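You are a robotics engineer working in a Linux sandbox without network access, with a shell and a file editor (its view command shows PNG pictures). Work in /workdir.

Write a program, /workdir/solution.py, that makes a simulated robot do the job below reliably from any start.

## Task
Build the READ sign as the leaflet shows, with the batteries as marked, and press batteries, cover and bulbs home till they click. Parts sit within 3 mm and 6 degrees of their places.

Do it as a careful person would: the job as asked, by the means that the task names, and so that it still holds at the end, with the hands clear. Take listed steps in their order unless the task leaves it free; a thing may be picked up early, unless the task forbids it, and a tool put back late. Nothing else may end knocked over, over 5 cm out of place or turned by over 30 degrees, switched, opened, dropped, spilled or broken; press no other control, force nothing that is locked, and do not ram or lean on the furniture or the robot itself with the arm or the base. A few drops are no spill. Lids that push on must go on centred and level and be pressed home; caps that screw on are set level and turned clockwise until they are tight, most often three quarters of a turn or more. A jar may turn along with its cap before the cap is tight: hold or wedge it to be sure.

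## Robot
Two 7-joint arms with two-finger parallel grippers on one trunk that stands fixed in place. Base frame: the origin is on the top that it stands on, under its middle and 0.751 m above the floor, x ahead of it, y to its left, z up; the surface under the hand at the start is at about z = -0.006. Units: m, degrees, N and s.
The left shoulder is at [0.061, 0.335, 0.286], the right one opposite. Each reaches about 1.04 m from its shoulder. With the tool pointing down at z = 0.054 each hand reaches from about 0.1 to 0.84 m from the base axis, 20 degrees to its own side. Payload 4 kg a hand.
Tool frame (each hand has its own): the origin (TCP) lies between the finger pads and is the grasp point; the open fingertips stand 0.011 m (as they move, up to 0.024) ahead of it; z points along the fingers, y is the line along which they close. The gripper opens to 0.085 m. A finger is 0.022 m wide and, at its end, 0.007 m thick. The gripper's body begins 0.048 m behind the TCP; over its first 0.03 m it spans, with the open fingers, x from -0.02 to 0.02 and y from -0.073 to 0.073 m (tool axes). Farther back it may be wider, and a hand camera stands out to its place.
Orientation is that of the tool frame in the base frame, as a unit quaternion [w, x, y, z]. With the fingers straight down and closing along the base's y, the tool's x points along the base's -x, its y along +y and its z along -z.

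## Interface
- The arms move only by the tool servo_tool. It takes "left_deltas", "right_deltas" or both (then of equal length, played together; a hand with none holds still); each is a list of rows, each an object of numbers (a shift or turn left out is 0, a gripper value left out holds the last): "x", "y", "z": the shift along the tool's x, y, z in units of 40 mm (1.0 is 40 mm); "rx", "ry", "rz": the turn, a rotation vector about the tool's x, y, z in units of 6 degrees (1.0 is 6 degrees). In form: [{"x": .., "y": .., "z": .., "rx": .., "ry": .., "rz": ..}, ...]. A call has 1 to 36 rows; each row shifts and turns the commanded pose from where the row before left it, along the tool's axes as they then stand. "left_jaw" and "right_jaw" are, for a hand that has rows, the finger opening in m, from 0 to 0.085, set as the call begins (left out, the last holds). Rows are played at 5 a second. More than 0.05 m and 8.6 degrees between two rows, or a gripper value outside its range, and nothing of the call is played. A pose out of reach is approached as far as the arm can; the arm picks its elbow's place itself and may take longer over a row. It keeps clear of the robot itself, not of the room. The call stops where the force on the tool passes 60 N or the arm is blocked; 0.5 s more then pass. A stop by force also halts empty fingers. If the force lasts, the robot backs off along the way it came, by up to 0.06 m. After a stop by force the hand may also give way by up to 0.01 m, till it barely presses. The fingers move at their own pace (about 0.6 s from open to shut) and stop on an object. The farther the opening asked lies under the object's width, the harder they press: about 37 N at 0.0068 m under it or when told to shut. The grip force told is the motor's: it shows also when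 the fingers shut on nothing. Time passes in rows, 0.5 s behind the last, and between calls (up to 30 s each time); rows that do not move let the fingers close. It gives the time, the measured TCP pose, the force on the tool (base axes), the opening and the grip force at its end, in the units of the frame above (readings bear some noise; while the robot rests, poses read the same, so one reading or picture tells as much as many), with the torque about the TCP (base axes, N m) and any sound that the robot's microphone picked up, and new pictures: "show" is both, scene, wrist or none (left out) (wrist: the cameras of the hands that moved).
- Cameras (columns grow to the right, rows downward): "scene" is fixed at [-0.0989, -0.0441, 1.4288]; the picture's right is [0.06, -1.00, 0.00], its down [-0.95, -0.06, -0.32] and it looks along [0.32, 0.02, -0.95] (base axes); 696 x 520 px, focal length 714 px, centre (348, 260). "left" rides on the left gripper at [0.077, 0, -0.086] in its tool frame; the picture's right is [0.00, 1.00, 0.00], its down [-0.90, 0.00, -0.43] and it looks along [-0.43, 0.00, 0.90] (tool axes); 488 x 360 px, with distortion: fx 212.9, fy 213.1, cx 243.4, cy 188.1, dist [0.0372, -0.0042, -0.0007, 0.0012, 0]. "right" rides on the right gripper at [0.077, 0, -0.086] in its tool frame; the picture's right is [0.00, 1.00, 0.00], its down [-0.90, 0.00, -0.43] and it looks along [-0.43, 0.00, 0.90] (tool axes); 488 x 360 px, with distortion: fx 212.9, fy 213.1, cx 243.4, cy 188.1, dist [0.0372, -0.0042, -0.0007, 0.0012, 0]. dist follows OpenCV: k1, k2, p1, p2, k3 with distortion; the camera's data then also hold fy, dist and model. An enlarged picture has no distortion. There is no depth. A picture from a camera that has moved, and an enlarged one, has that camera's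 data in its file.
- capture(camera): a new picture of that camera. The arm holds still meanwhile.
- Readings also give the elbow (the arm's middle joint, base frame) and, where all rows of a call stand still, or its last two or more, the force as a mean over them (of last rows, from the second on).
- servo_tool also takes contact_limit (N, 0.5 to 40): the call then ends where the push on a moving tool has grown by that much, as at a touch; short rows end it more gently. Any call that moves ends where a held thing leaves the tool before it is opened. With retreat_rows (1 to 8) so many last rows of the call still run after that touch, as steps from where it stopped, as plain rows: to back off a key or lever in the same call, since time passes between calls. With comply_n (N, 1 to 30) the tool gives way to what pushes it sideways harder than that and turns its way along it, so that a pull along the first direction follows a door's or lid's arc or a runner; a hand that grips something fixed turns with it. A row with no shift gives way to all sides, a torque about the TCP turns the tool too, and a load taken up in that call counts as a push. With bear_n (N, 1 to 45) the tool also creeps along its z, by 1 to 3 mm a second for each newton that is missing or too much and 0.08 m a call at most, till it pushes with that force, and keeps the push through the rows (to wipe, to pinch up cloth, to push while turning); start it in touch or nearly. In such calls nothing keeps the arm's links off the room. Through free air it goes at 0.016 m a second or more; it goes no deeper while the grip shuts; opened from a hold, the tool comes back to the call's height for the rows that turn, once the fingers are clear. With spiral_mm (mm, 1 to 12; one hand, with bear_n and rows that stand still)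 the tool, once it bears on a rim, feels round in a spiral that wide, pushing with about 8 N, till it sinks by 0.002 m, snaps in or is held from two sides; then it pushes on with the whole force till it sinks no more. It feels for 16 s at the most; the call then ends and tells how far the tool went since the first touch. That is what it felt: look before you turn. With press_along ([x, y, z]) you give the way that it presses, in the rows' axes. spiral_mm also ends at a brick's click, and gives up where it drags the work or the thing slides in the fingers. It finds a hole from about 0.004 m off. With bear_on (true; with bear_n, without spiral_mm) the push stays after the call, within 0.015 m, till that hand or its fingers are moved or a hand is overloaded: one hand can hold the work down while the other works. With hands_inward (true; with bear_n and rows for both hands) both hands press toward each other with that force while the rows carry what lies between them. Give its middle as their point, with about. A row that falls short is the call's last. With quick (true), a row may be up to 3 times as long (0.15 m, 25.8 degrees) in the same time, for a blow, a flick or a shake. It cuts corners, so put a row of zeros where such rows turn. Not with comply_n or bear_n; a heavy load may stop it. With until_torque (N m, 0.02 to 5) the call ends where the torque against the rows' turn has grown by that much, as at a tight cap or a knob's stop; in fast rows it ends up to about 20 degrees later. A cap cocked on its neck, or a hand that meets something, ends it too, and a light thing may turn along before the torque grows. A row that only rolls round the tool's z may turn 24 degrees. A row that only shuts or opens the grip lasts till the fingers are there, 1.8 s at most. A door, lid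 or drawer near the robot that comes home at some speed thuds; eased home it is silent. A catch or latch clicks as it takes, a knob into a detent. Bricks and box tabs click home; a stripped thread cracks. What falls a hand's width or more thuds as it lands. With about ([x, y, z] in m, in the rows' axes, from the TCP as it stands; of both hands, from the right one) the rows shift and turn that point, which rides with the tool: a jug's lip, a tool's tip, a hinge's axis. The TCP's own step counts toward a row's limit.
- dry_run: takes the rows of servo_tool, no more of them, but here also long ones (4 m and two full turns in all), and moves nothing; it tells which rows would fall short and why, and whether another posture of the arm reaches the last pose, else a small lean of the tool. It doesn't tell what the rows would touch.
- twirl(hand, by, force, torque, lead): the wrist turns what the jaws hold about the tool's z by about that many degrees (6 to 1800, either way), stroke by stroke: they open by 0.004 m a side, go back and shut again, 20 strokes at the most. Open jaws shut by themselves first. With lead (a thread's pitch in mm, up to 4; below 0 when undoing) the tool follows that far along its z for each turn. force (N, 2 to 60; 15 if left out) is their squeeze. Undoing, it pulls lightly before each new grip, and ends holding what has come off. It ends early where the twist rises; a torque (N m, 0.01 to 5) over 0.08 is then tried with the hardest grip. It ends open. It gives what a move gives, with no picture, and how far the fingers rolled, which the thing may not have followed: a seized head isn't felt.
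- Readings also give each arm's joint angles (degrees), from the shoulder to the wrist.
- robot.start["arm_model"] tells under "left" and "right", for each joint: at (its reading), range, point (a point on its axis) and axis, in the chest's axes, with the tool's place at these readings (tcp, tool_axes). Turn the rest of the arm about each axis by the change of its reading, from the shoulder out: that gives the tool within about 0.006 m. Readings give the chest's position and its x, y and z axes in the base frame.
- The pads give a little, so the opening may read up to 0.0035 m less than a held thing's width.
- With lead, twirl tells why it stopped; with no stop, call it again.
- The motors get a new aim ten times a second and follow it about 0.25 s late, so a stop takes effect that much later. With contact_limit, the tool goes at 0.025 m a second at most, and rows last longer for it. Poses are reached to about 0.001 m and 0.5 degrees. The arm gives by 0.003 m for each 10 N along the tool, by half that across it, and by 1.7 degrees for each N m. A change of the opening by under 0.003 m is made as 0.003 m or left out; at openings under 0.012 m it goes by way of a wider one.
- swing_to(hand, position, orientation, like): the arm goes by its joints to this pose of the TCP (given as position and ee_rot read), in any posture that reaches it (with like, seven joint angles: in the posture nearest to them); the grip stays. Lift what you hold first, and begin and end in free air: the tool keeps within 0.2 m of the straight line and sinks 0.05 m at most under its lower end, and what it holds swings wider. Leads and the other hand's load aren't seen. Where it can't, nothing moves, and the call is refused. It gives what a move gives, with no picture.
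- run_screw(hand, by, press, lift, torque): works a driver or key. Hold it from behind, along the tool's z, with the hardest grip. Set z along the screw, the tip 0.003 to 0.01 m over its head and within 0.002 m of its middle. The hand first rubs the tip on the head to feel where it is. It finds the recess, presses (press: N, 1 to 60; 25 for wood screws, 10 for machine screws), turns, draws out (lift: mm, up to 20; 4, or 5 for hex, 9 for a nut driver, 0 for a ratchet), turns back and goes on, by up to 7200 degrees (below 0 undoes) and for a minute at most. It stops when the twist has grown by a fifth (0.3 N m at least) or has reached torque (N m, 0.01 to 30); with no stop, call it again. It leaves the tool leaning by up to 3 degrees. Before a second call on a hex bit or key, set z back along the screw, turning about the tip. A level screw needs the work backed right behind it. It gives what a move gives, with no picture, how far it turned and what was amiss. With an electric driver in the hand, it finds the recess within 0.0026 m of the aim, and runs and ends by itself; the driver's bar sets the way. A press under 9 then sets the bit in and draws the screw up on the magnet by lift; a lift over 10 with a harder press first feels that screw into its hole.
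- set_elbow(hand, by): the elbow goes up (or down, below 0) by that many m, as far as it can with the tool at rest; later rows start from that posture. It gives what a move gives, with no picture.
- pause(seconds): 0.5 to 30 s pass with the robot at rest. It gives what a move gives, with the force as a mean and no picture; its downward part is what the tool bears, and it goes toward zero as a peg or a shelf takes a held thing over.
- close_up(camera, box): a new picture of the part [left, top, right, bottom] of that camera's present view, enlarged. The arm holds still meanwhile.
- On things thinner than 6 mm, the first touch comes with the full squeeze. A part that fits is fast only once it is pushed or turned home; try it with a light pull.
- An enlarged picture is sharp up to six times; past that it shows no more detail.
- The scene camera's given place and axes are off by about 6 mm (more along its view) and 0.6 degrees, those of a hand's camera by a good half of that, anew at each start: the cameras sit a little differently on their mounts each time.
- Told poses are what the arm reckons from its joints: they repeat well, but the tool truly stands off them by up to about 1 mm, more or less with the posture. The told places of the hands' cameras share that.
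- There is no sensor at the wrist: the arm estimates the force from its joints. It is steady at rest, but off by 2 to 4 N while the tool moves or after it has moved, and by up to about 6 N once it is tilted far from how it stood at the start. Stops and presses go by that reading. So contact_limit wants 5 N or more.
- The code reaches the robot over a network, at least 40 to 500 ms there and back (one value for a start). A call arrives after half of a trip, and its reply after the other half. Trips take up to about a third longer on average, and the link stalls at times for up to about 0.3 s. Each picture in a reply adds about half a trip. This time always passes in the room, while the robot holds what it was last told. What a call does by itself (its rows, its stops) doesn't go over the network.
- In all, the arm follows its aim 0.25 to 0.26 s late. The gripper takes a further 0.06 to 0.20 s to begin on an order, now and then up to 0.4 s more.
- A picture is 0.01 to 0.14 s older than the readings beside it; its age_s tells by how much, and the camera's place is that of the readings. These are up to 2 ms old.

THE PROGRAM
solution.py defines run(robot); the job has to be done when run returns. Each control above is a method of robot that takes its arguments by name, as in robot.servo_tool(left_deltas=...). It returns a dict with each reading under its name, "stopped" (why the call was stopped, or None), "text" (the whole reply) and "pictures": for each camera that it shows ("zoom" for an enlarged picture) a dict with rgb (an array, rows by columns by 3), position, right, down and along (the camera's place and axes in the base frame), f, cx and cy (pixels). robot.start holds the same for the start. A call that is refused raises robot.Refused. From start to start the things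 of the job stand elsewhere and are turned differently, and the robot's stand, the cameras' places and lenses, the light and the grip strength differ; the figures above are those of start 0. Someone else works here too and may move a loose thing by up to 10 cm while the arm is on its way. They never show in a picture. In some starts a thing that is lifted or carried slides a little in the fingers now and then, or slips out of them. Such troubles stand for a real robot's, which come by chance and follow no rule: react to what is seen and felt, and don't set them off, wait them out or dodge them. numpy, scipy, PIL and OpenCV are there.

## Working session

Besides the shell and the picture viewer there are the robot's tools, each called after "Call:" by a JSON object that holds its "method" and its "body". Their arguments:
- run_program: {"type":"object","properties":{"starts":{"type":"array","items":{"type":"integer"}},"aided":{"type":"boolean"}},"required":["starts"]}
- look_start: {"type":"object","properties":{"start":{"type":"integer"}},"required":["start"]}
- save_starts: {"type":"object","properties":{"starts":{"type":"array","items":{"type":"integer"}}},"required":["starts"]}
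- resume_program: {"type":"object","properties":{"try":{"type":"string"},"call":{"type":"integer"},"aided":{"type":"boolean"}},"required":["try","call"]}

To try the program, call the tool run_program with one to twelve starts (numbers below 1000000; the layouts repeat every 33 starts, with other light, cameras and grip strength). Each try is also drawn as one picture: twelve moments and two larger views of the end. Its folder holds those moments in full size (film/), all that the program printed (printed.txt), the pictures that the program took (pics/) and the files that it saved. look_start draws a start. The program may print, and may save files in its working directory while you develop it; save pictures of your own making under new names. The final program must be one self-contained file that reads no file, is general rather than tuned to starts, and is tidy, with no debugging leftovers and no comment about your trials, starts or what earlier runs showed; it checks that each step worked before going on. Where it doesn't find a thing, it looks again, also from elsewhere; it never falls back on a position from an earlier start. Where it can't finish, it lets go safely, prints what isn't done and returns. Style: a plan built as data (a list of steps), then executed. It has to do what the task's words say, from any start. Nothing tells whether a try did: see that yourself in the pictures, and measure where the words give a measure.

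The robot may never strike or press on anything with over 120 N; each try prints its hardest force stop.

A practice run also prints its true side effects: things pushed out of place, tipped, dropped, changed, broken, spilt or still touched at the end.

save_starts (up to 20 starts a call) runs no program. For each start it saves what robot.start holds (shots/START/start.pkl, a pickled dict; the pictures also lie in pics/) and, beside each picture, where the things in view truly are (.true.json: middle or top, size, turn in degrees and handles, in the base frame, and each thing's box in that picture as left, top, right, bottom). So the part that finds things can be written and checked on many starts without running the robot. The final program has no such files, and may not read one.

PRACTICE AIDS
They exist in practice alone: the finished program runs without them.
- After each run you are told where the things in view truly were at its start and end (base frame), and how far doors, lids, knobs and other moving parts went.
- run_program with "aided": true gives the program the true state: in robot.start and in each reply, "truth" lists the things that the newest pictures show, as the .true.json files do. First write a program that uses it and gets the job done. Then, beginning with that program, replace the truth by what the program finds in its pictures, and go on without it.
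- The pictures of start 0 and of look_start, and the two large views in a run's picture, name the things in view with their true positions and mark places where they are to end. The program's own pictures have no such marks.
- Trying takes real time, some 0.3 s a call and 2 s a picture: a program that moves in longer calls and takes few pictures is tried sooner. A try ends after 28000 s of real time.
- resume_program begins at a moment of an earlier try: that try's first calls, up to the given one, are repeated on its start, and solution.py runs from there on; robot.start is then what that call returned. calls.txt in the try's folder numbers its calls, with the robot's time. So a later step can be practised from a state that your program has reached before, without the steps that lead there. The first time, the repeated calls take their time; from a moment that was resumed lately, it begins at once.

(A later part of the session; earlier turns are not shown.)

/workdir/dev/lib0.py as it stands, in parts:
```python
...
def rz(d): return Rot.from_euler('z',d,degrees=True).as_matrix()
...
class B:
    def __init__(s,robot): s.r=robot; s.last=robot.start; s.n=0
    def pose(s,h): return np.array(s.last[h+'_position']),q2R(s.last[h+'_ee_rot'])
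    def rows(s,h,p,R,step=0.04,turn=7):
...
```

```bash
cd /workdir; grep -v "^{" runs/005_start0/printed.txt | cut -c1-175 | grep -E "^(left|right) t|row|reach"; cat > dev/pm.py <<'E'
import sys,cv2,numpy as np,pickle
out=sys.argv[1]; cols=int(sys.argv[2]); sc=float(sys.argv[3]); ims=[pickle.load(open(f,'rb'))['pic']['rgb'][::-1,::-1,::-1].copy() for f in sys.argv[4:]]
ims=[cv2.resize(i,None,fx=sc,fy=sc,interpolation=cv2.INTER_CUBIC if sc>1 else cv2.INTER_AREA) for i in ims]
H=max(i.shape[0] for i in ims);W=max(i.shape[1] for i in ims)
rows=-(-len(ims)//cols); M=np.zeros((rows*H,cols*W,3),np.uint8)
for k,(i,f) in enumerate(zip(ims,sys.argv[4:])):
    y,x=k//cols*H,k%cols*W; M[y:y+i.shape[0],x:x+i.shape[1]]=i
    cv2.putText(M,f.split('/')[-1][:-4],(x+2,y+12),0,0.45,(0,0,255),1)
cv2.imwrite(out,M)
E
cd runs/005_start0; python3 ../../dev/pm.py /tmp/a.png 4 1 bulb*.pkl holder.pkl part*.pkl;  python3 ../../dev/pm.py /tmp/b.png 3 1 g?.pkl
```

```text
right t 2.3 [ 0.35 -0.45  0.33] [0.3509, -0.4486, 0.3299] ang 0.1 None [-84.5, 39.2, -108.3, 99.9, 36.9, 93.6, 154.0] [-1.3, 1.1, 0.6] 0.0852
left t 4.2 [ 0.2801 -0.03    0.1678] [0.28, -0.0301, 0.168] ang 0.3 None [29.9, 32.7, -34.5, 96.9, 10.4, 60.7, 113.6] [0.6, -0.4, 0.9] 0.0852
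left t 8.1 [ 0.2643 -0.0517  0.1646] [0.2648, -0.0514, 0.165] ang 0.6 None [48.4, 27.4, -19.3, 100.9, 11.5, 53.7, 62.4] [-0.2, 0.4, 0.5] 0.0852
left t 11.9 [ 0.286  -0.0692  0.1827] [0.2857, -0.0693, 0.1818] ang 0.2 None [55.5, 27.7, -7.1, 94.9, 3.7, 57.7, 26.1] [-0.5, 0.5, -0.1] 0.0852
left t 15.8 [ 0.2902 -0.0342  0.1678] [0.2896, -0.0344, 0.1679] ang 0.2 None [62.8, 19.8, 4.6, 111.9, 1.0, 38.6, -14.2] [-0.4, -0.7, 0.5] 0.0852
left t 19.6 [ 0.2919 -0.03    0.1678] [0.2922, -0.0306, 0.1674] ang 0.3 None [79.1, 22.9, 21.0, 108.3, 0.9, 44.9, -60.9] [-0.8, 0.4, -0.1] 0.0852
left t 26.5 [ 0.2203 -0.03    0.152 ] [0.2322, -0.0299, 0.1552] ang 30.5 None [126.8, 42.8, 82.0, 117.1, -42.0, 51.4, -175.3] [0.6, -0.6, -0.4] 0.0852
left t 29.1 [ 0.2123 -0.03    0.2549] [0.2324, -0.03, 0.156] ang 33.5 None [126.8, 42.8, 82.2, 116.9, -41.8, 51.7, -175.8] [0.3, -0.1, 0.0] 0.0852
left t 33.5 [0.3751 0.267  0.1538] [0.3759, 0.2674, 0.1542] ang 0.3 None [59.4, 40.1, 77.6, 115.0, -38.1, 71.5, -144.0] [-0.1, -0.7, 0.5] 0.0852
left t 36.5 [0.348  0.1765 0.1166] [0.355, 0.201, 0.127] ang 21.6 None [76.6, 102.9, 139.9, 124.8, -64.0, 117.5, -175.5] [0.3, -0.2, 0.9] 0.0852
left t 38.4 [0.2317 0.201  0.1356] [0.2918, 0.2015, 0.1313] ang 25.3 None [97.2, 91.9, 140.0, 144.1, -59.1, 96.8, -150.7] [0.5, -0.8, -0.6] 0.0852
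left t 39.9 [ 0.3838 -0.0319  0.1258] [0.318, 0.1376, 0.1302] ang 32.6 None [90.6, 104.7, 144.3, 128.6, -64.9, 117.5, -175.5] [0.2, 0.7, -0.2] 0.0852
left t 42.3 [0.2807 0.27   0.211 ] [0.2811, 0.2703, 0.2111] ang 0.4 None [72.6, 56.1, 119.1, 124.6, -38.0, 95.8, -117.8] [-0.2, -0.3, -0.7] 0.0852
left t 44.2 [0.35 0.4  0.33] [0.3502, 0.3991, 0.3298] ang 0.3 None [56.1, 39.5, 120.6, 104.9, -33.2, 96.5, -112.8] [1.2, -0.6, 0.1] 0.0852
right t 47.4 [ 0.2801 -0.03    0.1678] [0.2793, -0.0299, 0.1667] ang 0.6 None [7.1, 39.1, -64.0, 105.2, 29.0, 63.4, 98.4] [0.7, -0.3, 1.7] 0.0852
right t 51.4 [ 0.2643 -0.0517  0.1646] [0.2648, -0.051, 0.1649] ang 0.5 None [3.3, 38.5, -76.1, 115.4, 43.0, 61.9, 125.9] [0.8, -0.1, -0.1] 0.0852
right t 56.0 [ 0.286  -0.0692  0.1827] [0.2845, -0.0698, 0.1829] ang 0.2 None [-3.8, 47.0, -89.5, 114.1, 49.7, 73.5, 166.2] [0.5, 0.5, 1.6] 0.0852
right t 60.0 [ 0.2902 -0.0342  0.1678] [0.2878, -0.0399, 0.1698] ang 6.9 None [17.2, 79.1, -114.2, 110.0, 70.8, 117.1, 175.6] [0.2, 1.6, 1.2] 0.0852
right t 62.6 [ 0.2919 -0.03    0.1678] [0.287, -0.0399, 0.1695] ang 51.5 None [17.2, 79.1, -114.3, 110.1, 70.7, 117.1, 175.6] [0.4, 1.9, 2.4] 0.0852
right t 68.8 [ 0.2203 -0.03    0.152 ] [0.2209, -0.0304, 0.1519] ang 0.4 None [21.2, 45.8, -85.3, 124.0, 64.2, 74.9, 41.5] [-0.6, 0.5, 0.1] 0.0852
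right t 71.9 [ 0.2123 -0.03    0.2549] [0.2124, -0.0301, 0.2551] ang 0.3 None [6.9, 47.3, -102.6, 107.4, 46.0, 86.9, 62.2] [0.7, 2.4, -0.7] 0.0852
right t 76.7 [ 0.4099 -0.22    0.1928] [0.4085, -0.2205, 0.1934] ang 0.4 None [-29.3, 66.5, -107.1, 109.5, 62.0, 97.3, 94.3] [0.1, 0.4, -0.4] 0.0852
right t 79.7 [ 0.4284 -0.3123  0.173 ] [0.4286, -0.3125, 0.1729] ang 0.3 None [-47.3, 87.5, -125.3, 116.1, 71.5, 104.8, 175.4] [-2.0, 0.1, 0.8] 0.0852
right t 81.8 [ 0.4124 -0.2333  0.175 ] [0.4123, -0.2342, 0.1755] ang 0.1 None [-37.3, 83.0, -122.3, 119.2, 71.4, 99.5, 162.5] [-2.0, -0.4, 0.3] 0.0852
right t 85.2 [ 0.2024 -0.03    0.1639] [0.2015, -0.0307, 0.1644] ang 0.2 None [48.1, 28.6, -58.9, 126.9, 60.3, 66.6, 33.9] [-2.9, 1.8, 1.0] 0.0852
right t 87.2 [ 0.34   -0.1676  0.1639] [0.2521, -0.0779, 0.165] ang 58.0 None [2.0, 24.7, -86.0, 145.1, 82.1, 47.8, 60.9] [-2.6, 0.2, 0.4] 0.0852
right t 88.2 [ 0.3694 -0.3634  0.2058] [0.2545, -0.0798, 0.1664] ang 126.8 None [-0.8, 23.6, -86.5, 145.1, 81.8, 45.5, 64.3] [-0.5, 2.0, 0.5] 0.0852
right t 89.5 [ 0.2626 -0.3634  0.2058] [0.2553, -0.0903, 0.1698] ang 15.3 None [-7.0, 18.1, -86.4, 145.1, 77.7, 38.5, 70.4] [-0.8, -0.3, 2.5] 0.0852
right t 91.7 [ 0.36 -0.15  0.25] [0.3594, -0.1491, 0.2499] ang 0.5 None [-25.0, 38.4, -90.4, 105.4, 38.9, 78.3, 105.1] [0.5, 1.5, 2.4] 0.0852
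right t 99.2 [ 0.36 -0.15  0.25] [0.3606, -0.1505, 0.2495] ang 0.4 None [-19.3, 57.8, -109.5, 106.1, 53.9, 97.2, 175.3] [0.3, 0.3, -1.0] 0.0852
right t 102.3 [ 0.36 -0.15  0.25] [0.3604, -0.1496, 0.2495] ang 0.2 None [-19.4, 58.0, -109.5, 105.9, 53.7, 97.2, 175.4] [0.4, 0.2, -0.6] 0.0404
right t 105.0 [ 0.36 -0.15  0.25] [0.3595, -0.1497, 0.2505] ang 0.2 None [-19.4, 57.9, -109.6, 105.9, 53.6, 97.2, 175.4] [0.3, 0.3, -0.6] 0.0236
right t 108.1 [ 0.36 -0.15  0.25] [0.3606, -0.1506, 0.2495] ang 0.3 None [-19.2, 57.8, -109.2, 105.7, 53.7, 97.4, 175.4] [0.0, 0.5, -1.1] 0.0
right hand would fall short: row 1 (row 1: the arm would meet the other arm; short by 0.958 m and 0.0 degrees; no clear posture reaches the last pose from here)
```

View /tmp/a.png

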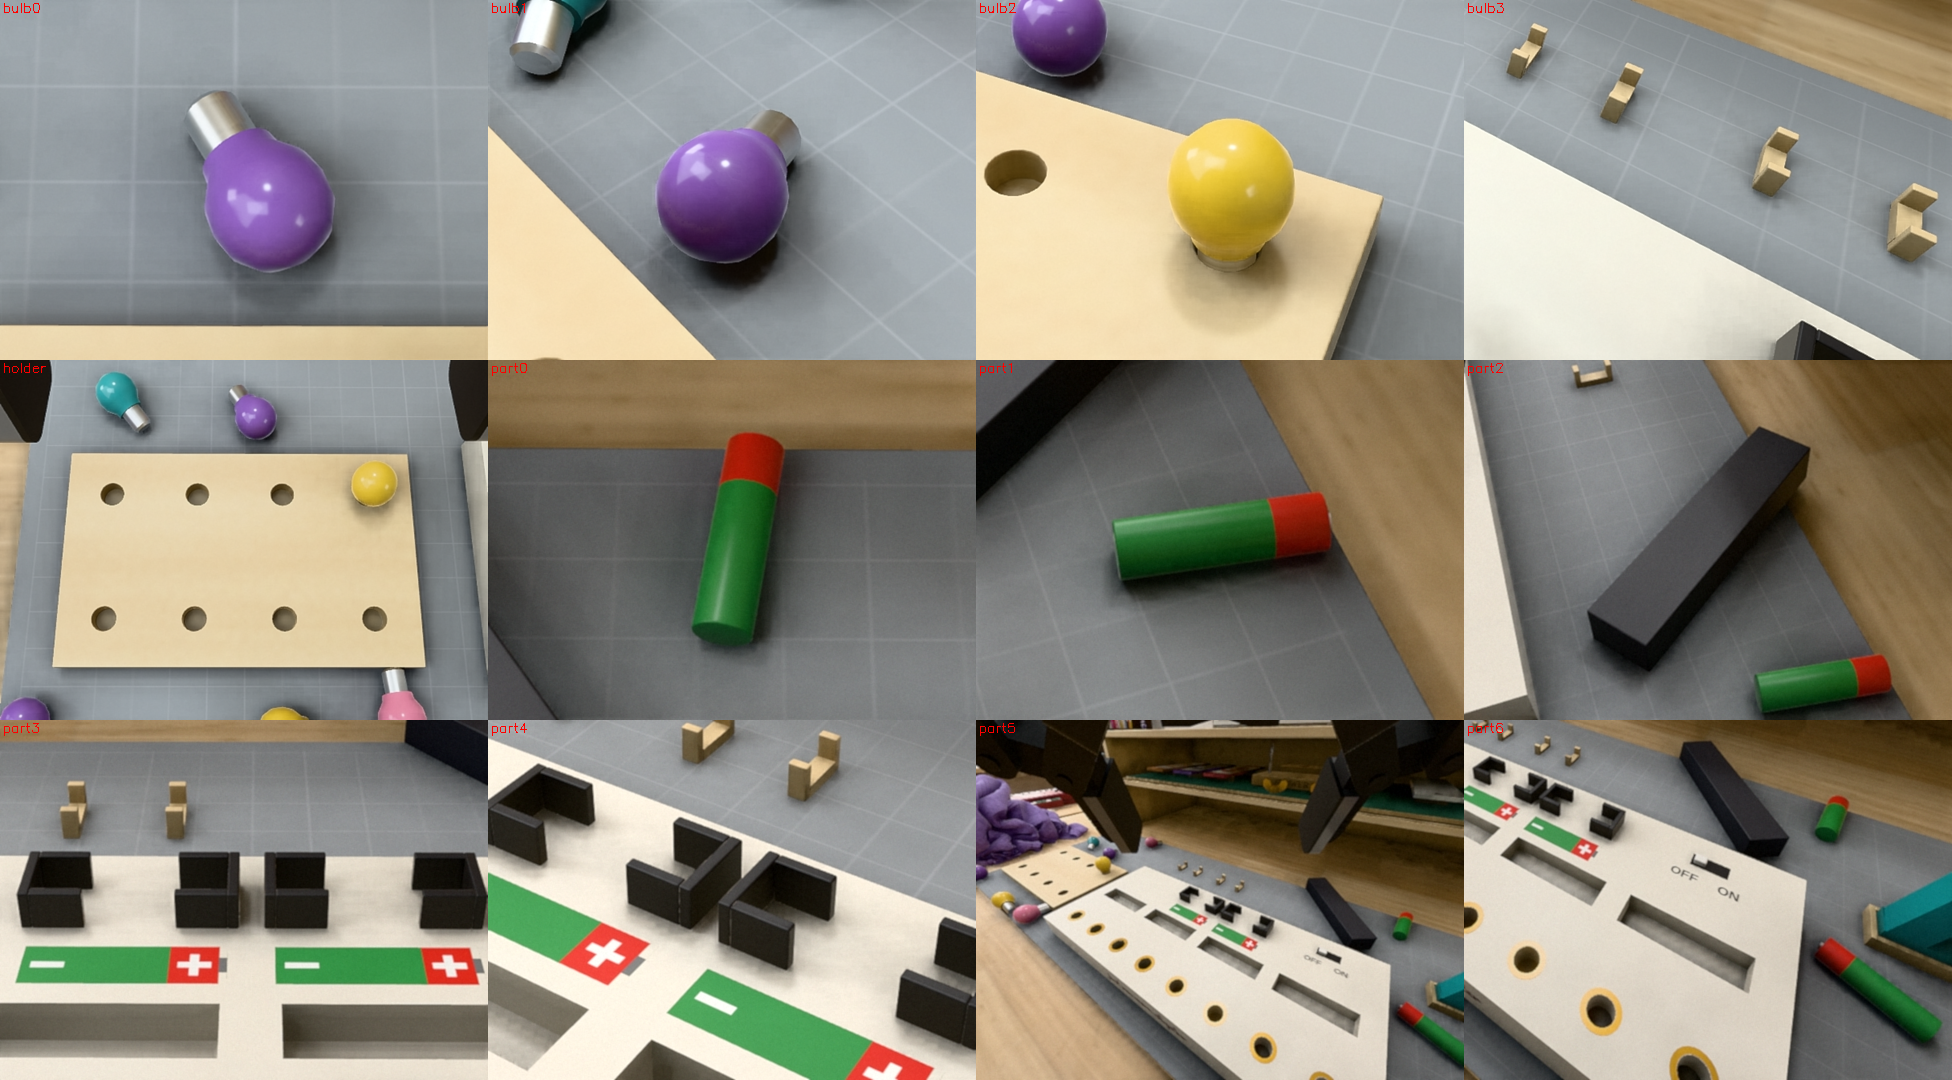

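View /tmp/b.png

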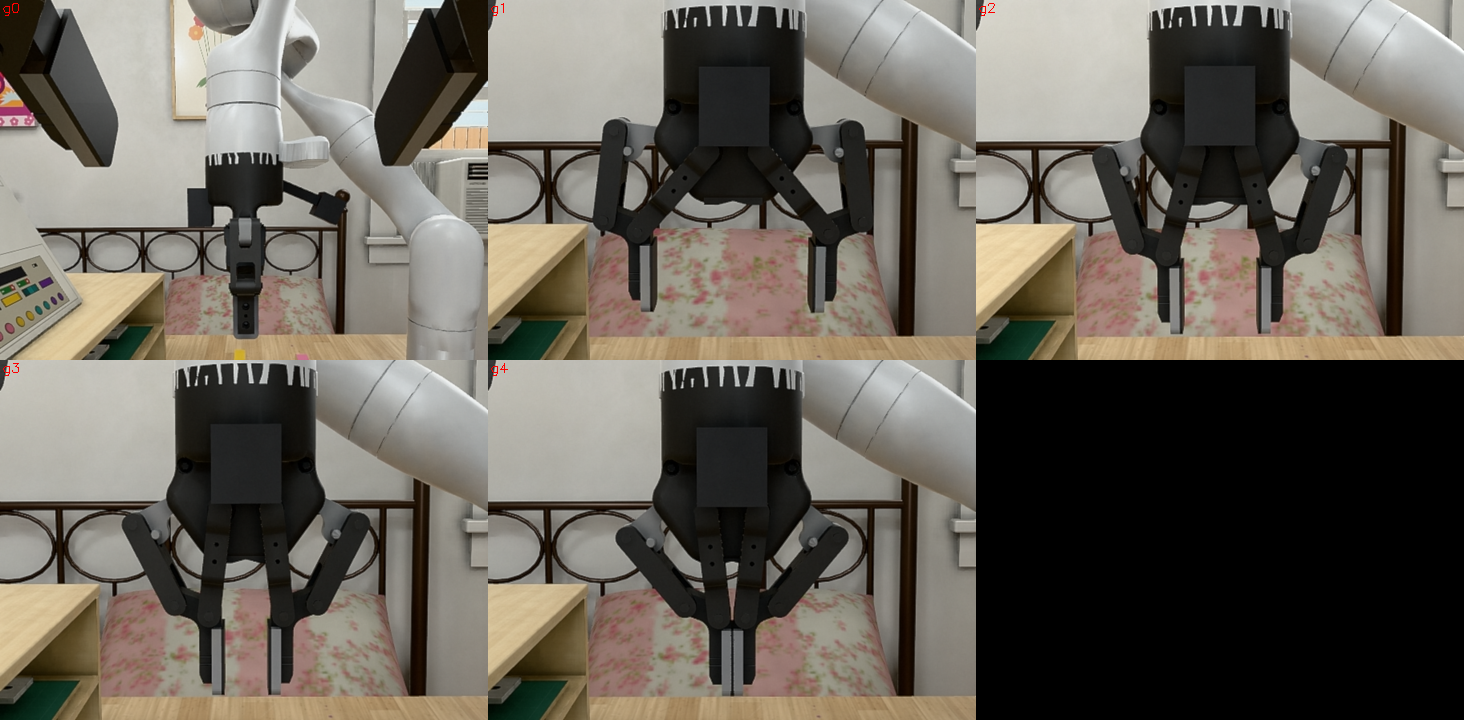

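```bash
cd /workdir; cat > dev/cal0.py <<'E'
import sys; sys.path.insert(0,'dev')
from lib0 import *
import glob
from scipy.optimize import least_squares
from scipy.ndimage import map_coordinates
np.set_printoptions(precision=4,suppress=True,linewidth=200)
def cam(pic,e):
    A=np.array([pic['right'],pic['down'],pic['along']]); U,_,V=np.linalg.svd(A); A=U@V
    return pic['position']+A.T@e[:3], Rot.from_rotvec(e[3:6]).as_matrix()@A
def proj(pic,e,P):
    c,A=cam(pic,e); d=(P-c)@A.T
    f=pic['f']*(1+(e[6] if len(e)>6 else 0))
    return np.stack([f*d[...,0]/d[...,2]+pic['cx']-.5,f*d[...,1]/d[...,2]+pic['cy']-.5],-1)
def ortho(pic,e,O,U,V,nu,nv,s):
    a,b=np.meshgrid((np.arange(nu)-nu/2)*s,(np.arange(nv)-nv/2)*s)
    uv=proj(pic,e,np.array(O)+a[...,None]*np.array(U)+b[...,None]*np.array(V)).astype('f')
    return cv2.remap(pic['rgb'][...,::-1].copy(),uv[...,0],uv[...,1],cv2.INTER_CUBIC)
def grid(im,s,step,u0=0,v0=0,su=1,sv=1):
    h,w=im.shape[:2]; ov=im.copy()
    for k in range(-100,100):
        x=int(round(w/2+k*step/s)); y=int(round(h/2+k*step/s))
        cv2.line(ov,(x,0),(x,h),(255,0,0),1); cv2.line(ov,(0,y),(w,y),(255,0,0),1)
    im=cv2.addWeighted(im,.75,ov,.25,0)
    for k in range(-100,100):
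        x=int(round(w/2+k*step/s)); y=int(round(h/2+k*step/s))
        cv2.putText(im,'%d'%round((u0+su*k*step)*1000),(x,10),0,0.35,(0,0,255)); cv2.putText(im,'%d'%round((v0+sv*k*step)*1000),(0,y),0,0.35,(0,0,255))
    return im
if __name__=='__main__':
    D=[(f.split('_')[-2],pickle.load(open(f,'rb'))['pic']) for f in sorted(glob.glob('runs/005_start0/cal_*.pkl'))]
    th=np.linspace(0,2*np.pi,24,endpoint=False)
    def model(x,r):
        c=np.stack([np.zeros(8),(3.5-np.arange(8))*x[4],np.zeros(8)],-1)
        P=c[:,None]+r*np.stack([np.cos(th),np.sin(th),0*th],-1)
        return P.reshape(-1,3)@rz(x[3]).T+x[:3]
    x=np.r_[0.238,-0.03,0.027,0,0.04,0.009,np.zeros(14)]
    E=lambda x,h: x[6:13] if h=='left' else x[13:20]
    # coarse from blobs
    obs=[]
    for h,p in D:
        g=p['rgb'].astype('f'); s=(g[...,0]-g[...,2])/(g.sum(-1)+30)
        n,lab,st,cen=cv2.connectedComponentsWithStats(((s>0.1)|(g.mean(-1)<110)).astype('u1'))
        cen=np.stack([st[:,0]+st[:,2]/2-.5,st[:,1]+st[:,3]/2-.5],-1)[(st[:,4]>100)&(st[:,4]<1500)&(st[:,2]<50)&(st[:,3]<50)&(st[:,0]>0)&(st[:,1]>0)&(st[:,0]+st[:,2]<488)&(st[:,1]+st[:,3]<360)]
        uv=proj(p,E(x,h),model(x,0)[::24])
        d=np.linalg.norm(uv[:,None]-cen,axis=-1); ok=d.min(1)<20
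        obs.append((ok,cen[d.argmin(1)]))
    r=least_squares(lambda x:np.concatenate([(proj(p,E(x,h),model(x,0)[::24])-c)[ok].ravel() for (h,p),(ok,c) in zip(D,obs)]+[x[6:]*100,[x[5]-0.009]]),x,loss='soft_l1'); x=r.x; print(x,np.std(r.fun),[o[0].sum() for o in obs])
    for it in range(3):
        obs=[]
        for h,p in D:
            a=proj(p,E(x,h),model(x,x[5])); b=proj(p,E(x,h),model(x,x[5]+1e-3)); n=(b-a); n/=np.linalg.norm(n,axis=1)[:,None]
            t=np.arange(-2,3.01,0.25); S=a[:,None]+t[:,None]*n[:,None]
            v=map_coordinates(p['rgb'][...,2].astype('f'),[S[...,1],S[...,0]],order=3,mode='nearest'); g=np.gradient(v,axis=1)
            w=np.clip(g-0.5*g.max(1)[:,None],0,None)+1e-9; off=(w*t).sum(1)/w.sum(1)
            ok=(g.max(1)>5)&(a.min(1)>4)&(a[:,0]<483)&(a[:,1]<355)
            obs.append((ok,a+off[:,None]*n,n))
        fn=lambda x:[((proj(p,E(x,h),model(x,x[5]))-c)*n).sum(1)[ok] for (h,p),(ok,c,n) in zip(D,obs)]
        r=least_squares(lambda x:np.concatenate(fn(x)+[x[6:]*100]),x,loss='soft_l1',f_scale=0.5); x=r.x; print(x[:6],x[6:13],x[13:],np.array([np.std(f) for f in fn(x)]).round(2))
    pickle.dump(x,open('/tmp/x.pkl','wb'))
    p=pickle.load(open('runs/004_start0/z0.pkl','rb'))['pic']
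    im=grid(ortho(D[0][1],E(x,'left'),[0.286,-0.03,x[2]],[0,-1,0],[-1,0,0],1800,850,0.0002),0.0002,0.01,su=-1,sv=-1)
    cv2.imwrite('/tmp/a.png',im)
E
python3 dev/cal0.py
```

```text
[ 0.2338 -0.0296  0.0298 -0.263   0.0399  0.009   0.0017  0.0005  0.0083 -0.0053  0.003  -0.0014 -0.0026 -0.0014  0.0009  0.0046 -0.0038 -0.0054  0.0009  0.0027] 0.41241612900874386 [np.int64(8), np.int64(5), np.int64(7), np.int64(8), np.int64(4), np.int64(7), np.int64(7), np.int64(8), np.int64(8), np.int64(8), np.int64(8), np.int64(8), np.int64(6), np.int64(7)]
[ 0.234  -0.0295  0.0301 -0.3131  0.0398  0.0091] [ 0.0014  0.0004  0.0101 -0.0053  0.0016 -0.0026 -0.0086] [-0.0019  0.001   0.0051 -0.0036 -0.0071  0.0004  0.0028] [0.32 0.33 0.58 0.33 0.37 0.27 0.31 0.2  0.22 0.39 0.2  0.31 0.25 0.58]
[ 0.234  -0.0296  0.0301 -0.3019  0.0398  0.0091] [ 0.0014  0.0006  0.0104 -0.0059  0.0018 -0.0022 -0.009 ] [-0.0019  0.001   0.005  -0.0039 -0.0072  0.0006  0.0038] [0.32 0.33 0.55 0.3  0.35 0.26 0.31 0.19 0.21 0.39 0.19 0.31 0.26 0.5 ]
[ 0.234  -0.0296  0.0301 -0.3022  0.0398  0.0091] [ 0.0014  0.0006  0.0104 -0.0061  0.0018 -0.0023 -0.0089] [-0.0019  0.0011  0.005  -0.0039 -0.0072  0.0006  0.0041] [0.32 0.28 0.53 0.3  0.35 0.26 0.31 0.2  0.21 0.39 0.19 0.31 0.26 0.48]
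```

View /tmp/a.png

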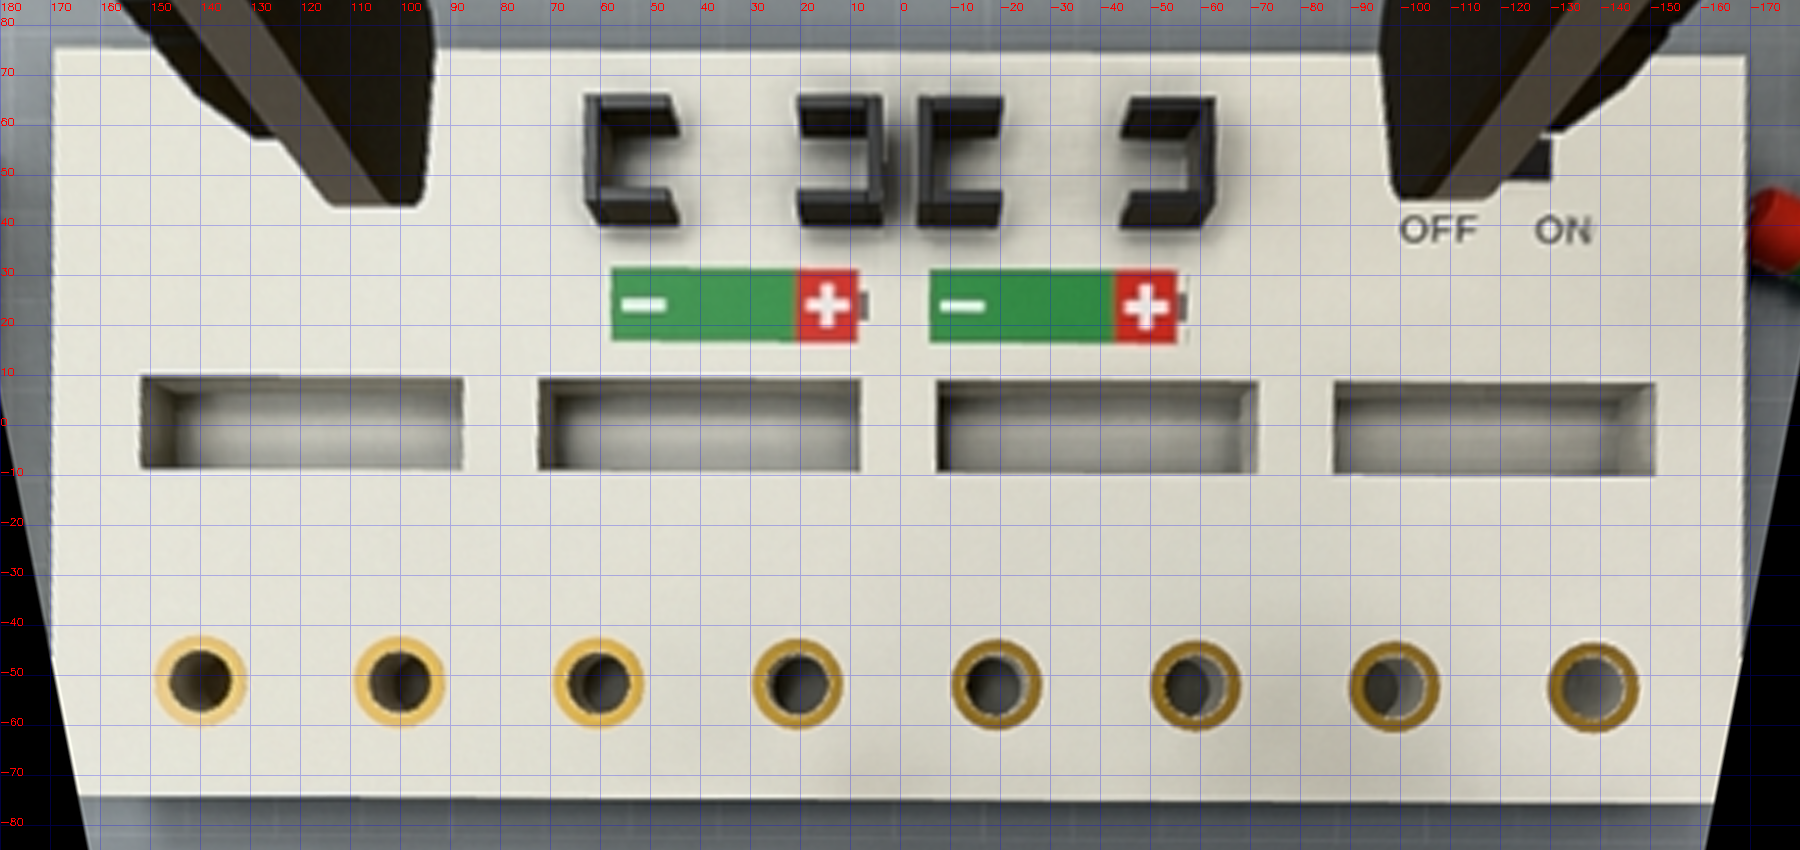

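```bash
cd /workdir; cat > /tmp/g.py <<'E'
import sys; sys.path.insert(0,'dev')
from cal0 import *
x=pickle.load(open('/tmp/x.pkl','rb')); eL=x[6:13]
L=lambda n:pickle.load(open(f'runs/005_start0/{n}.pkl','rb'))
out=[]
for n,s in (('g0',0.0005),('g1',0.0003),('g3',0.0003)):
    d=L(n); p=np.array(d['last']['right_position']); zc=0.13 if n=='g0' else 0.07
    out.append(grid(cv2.convertScaleAbs(ortho(d['pic'],eL,p+[0,0,zc],[-1,0,0],[0,0,-1],600,700,s),alpha=1.4,beta=20),s,0.01 if n!='g0' else 0.02,0,-zc))
cv2.imwrite('/tmp/a.png',np.hstack(out))
# sign frames from the letters
allt=pickle.load(open('/tmp/allt.pkl','rb'))
names=['teal letter','yellow letter','purple letter','pink letter']
get=lambda i:np.array([[t['centre'] for t in allt[i] if t['name']==n][0] for n in names])
ref=(get(0)-[0.286,-0.0299,0.001])@rz(-0.3); print(ref)
ref=np.array([[0.084,-0.245,0.047],[0.084,-0.345,0.047],[-0.021,-0.245,0.047],[-0.021,-0.345,0.047]])
F={}
for i in range(33):
    r=least_squares(lambda x:(ref@rz(x[3]).T+x[:3]-get(i)).ravel(),[0.3,0,0,0]); F[i]=r.x
    w=[(t['name'][:4],np.round((np.array(t['centre'])-r.x[:3])@rz(r.x[3]),3)) for t in allt[i] if t['name'] in('wing nut','leaflet')]
    print(i,r.x.round(3),*w[:2])
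pickle.dump(F,open('dev/frames.pkl','wb')); pickle.dump(allt,open('dev/allt.pkl','wb'))
E
python3 /tmp/g.py
```

```text
[[ 0.0843 -0.2447  0.047 ]
 [ 0.0838 -0.3447  0.047 ]
 [-0.0207 -0.2452  0.047 ]
 [-0.0212 -0.3452  0.047 ]]
0 [ 0.286 -0.03   0.001 -0.273] ('wing', array([0.268, 0.039, 0.134]))
1 [0.27  0.001 0.001 4.203] ('wing', array([0.266, 0.04 , 0.134])) ('leaf', array([ 0.39 , -0.084,  0.345]))
2 [ 0.283 -0.035  0.006 -2.519]
3 [ 0.268 -0.029 -0.001  0.559] ('leaf', array([0.396, 0.032, 0.345]))
4 [ 0.271 -0.113  0.007  3.499] ('leaf', array([ 0.375, -0.045,  0.345]))
5 [ 0.309 -0.035 -0.001  1.403] ('wing', array([ 0.266, -0.039,  0.134]))
6 [ 0.266  0.043 -0.002  0.559] ('wing', array([0.268, 0.039, 0.134]))
7 [ 0.251 -0.032  0.    -3.771]
8 [ 0.269  0.008  0.003 -0.273] ('wing', array([0.268, 0.039, 0.134])) ('wing', array([ 0.267, -0.041,  0.134]))
9 [ 0.316 -0.001 -0.001 -1.675] ('leaf', array([ 0.374, -0.097,  0.346]))
10 [ 0.307 -0.099  0.003 -0.273] ('wing', array([0.267, 0.04 , 0.134]))
11 [ 0.271 -0.107  0.    -5.569] ('leaf', array([0.362, 0.071, 0.346]))
12 [ 0.268 -0.005  0.004 -4.613] ('wing', array([ 0.267, -0.04 ,  0.134]))
13 [ 0.29   0.018  0.006 -6.182] ('leaf', array([0.372, 0.078, 0.345]))
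14 [ 0.266 -0.086  0.001 -0.559] ('leaf', array([0.394, 0.078, 0.345]))
15 [ 0.314 -0.027  0.007  1.675] ('wing', array([0.266, 0.041, 0.134]))
16 [ 0.231 -0.053  0.002  1.675] ('wing', array([0.267, 0.04 , 0.134]))
17 [ 0.288 -0.057  0.005  2.233] ('leaf', array([0.373, 0.106, 0.345])) ('wing', array([0.266, 0.04 , 0.134]))
18 [ 0.285  0.032 -0.001  0.559]
19 [ 0.254 -0.029  0.005 -3.348] ('leaf', array([ 0.385, -0.049,  0.345]))
20 [ 0.265 -0.009  0.002  0.559]
21 [ 0.297 -0.     0.005 -6.03 ] ('wing', array([0.266, 0.04 , 0.134]))
22 [ 0.275 -0.044  0.007  2.791] ('wing', array([0.266, 0.04 , 0.134]))
23 [ 0.265 -0.006  0.    -3.364] ('leaf', array([ 0.361, -0.018,  0.345]))
24 [ 0.274 -0.108  0.    -0.559]
25 [ 0.265 -0.033  0.001 -2.791] ('wing', array([ 0.267, -0.04 ,  0.134]))
26 [ 0.295 -0.057  0.006  0.559] ('wing', array([0.267, 0.04 , 0.134]))
27 [ 0.255 -0.118  0.002 -6.586] ('wing', array([0.268, 0.04 , 0.134]))
28 [ 0.281 -0.157  0.001 -1.961] ('wing', array([ 0.267, -0.04 ,  0.134]))
29 [ 0.307 -0.015  0.005  4.915] ('wing', array([ 0.268, -0.04 ,  0.134]))
30 [ 0.3    0.014 -0.002 -3.22 ]
31 [ 0.296 -0.109  0.003 -1.961] ('wing', array([0.266, 0.04 , 0.134]))
32 [ 0.257 -0.018  0.007 -6.865] ('leaf', array([ 0.365, -0.024,  0.345]))
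```

View /tmp/a.png

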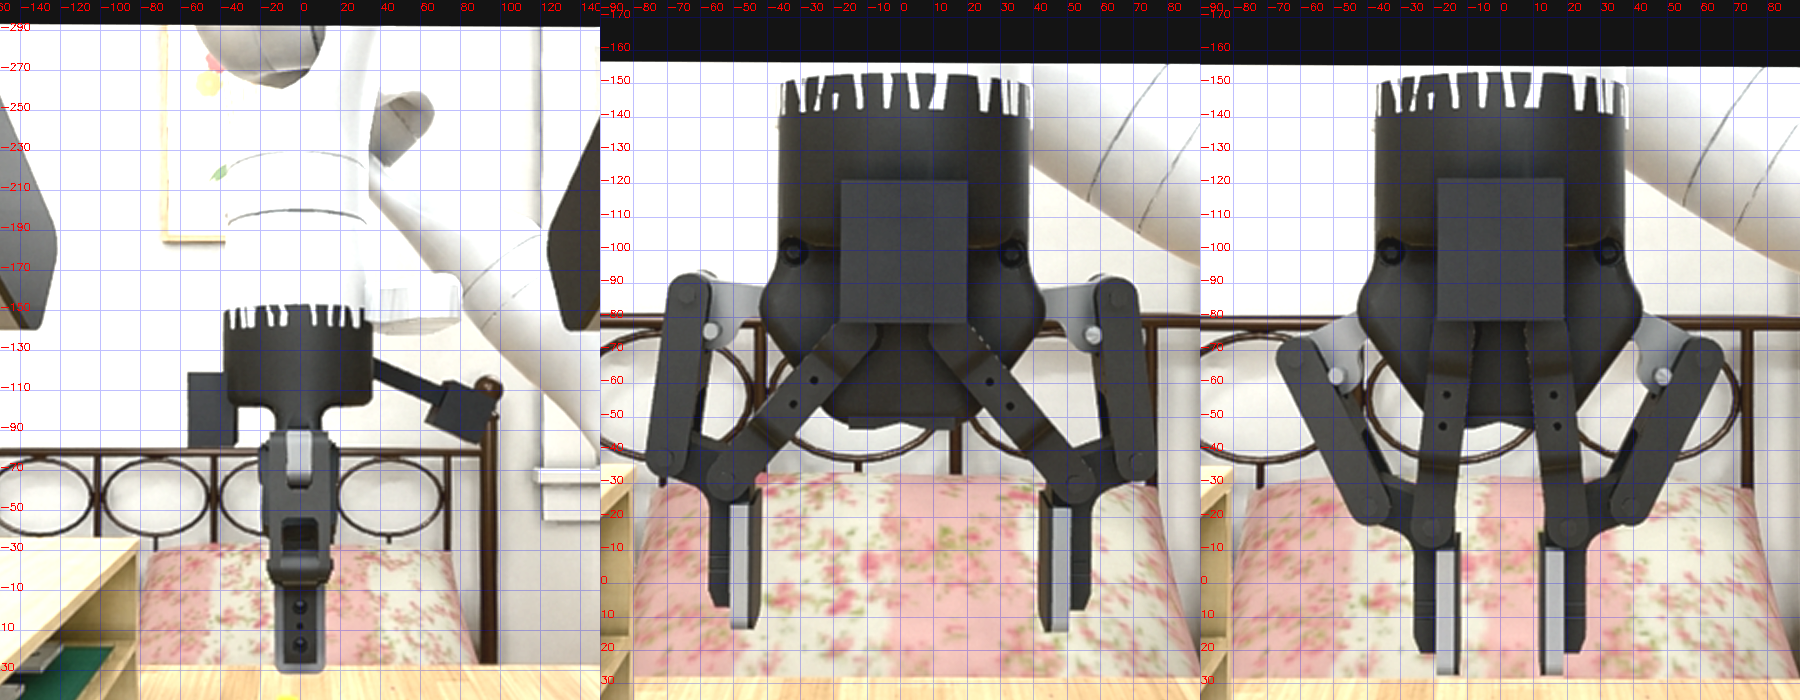

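```bash
cd /workdir; cat > /tmp/s.py <<'E'
import sys; sys.path.insert(0,'dev')
from cal0 import *
F=pickle.load(open('dev/frames.pkl','rb'))
S=[pickle.load(open(f'shots/{i}/start.pkl','rb'))['pictures']['scene'] for i in range(33)]
# correct each scene camera by the true boxes
E=[]
import json
for i in range(33):
    T=[t for t in json.load(open(f'shots/{i}/pics/000_scene.true.json'))['things'] if 'box' in t and ('bulb' in t['name'] or 'battery'==t['name'][-7:] or 'letter' in t['name'])]
    P=np.array([t['centre'] for t in T]); b=np.array([t['box'] for t in T]); uv=(b[:,:2]+b[:,2:])/2-.5
    r=least_squares(lambda e:np.r_[(proj(S[i],e,P)-uv).ravel(),e*100],np.zeros(6),loss='cauchy'); E.append(r.x)
def stack(O,U,V,nu,nv,s,own=True,idx=range(33)):
    ims=[]
    for i in idx:
        R=rz(F[i][3]) if own else np.eye(3); o=F[i][:3] if own else np.zeros(3)
        im=ortho(S[i],E[i],o+R@O,R@U,R@V,nu,nv,s).astype('f'); im[im.sum(-1)==0]=np.nan; ims.append(im)
    return np.nan_to_num(np.nanmedian(ims,0)).astype('u1')
a=grid(stack([0.05,0,0.0],[0,-1,0],[-1,0,0],1400,600,0.001),0.001,0.05,0,0.05,-1,-1)
b=grid(stack([0.235,0,0.15],[0,-1,0],[0,0,-1],1400,400,0.001,idx=[1,4,7,8,16,17,18,20,23,30,32]),0.001,0.05,0,0.15,-1,-1)
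c=grid(stack([0.3,0,0.213],[0,-1,0],[-1,0,0],1400,300,0.001),0.001,0.05,0,0.3,-1,-1)
d=np.vstack([grid(ortho(S[i],E[i],[-0.1,0,0.3],[-1,0,0],[0,0,-1],500,650,0.0012),0.0012,0.05,-0.1,0.3,-1,-1) for i in (2,6)])
cv2.imwrite('/tmp/a.png',np.hstack([np.vstack([a,b,c]),d]))
E
python3 /tmp/s.py 2>&1 | grep -v Warn
```

```text
(no output)
```

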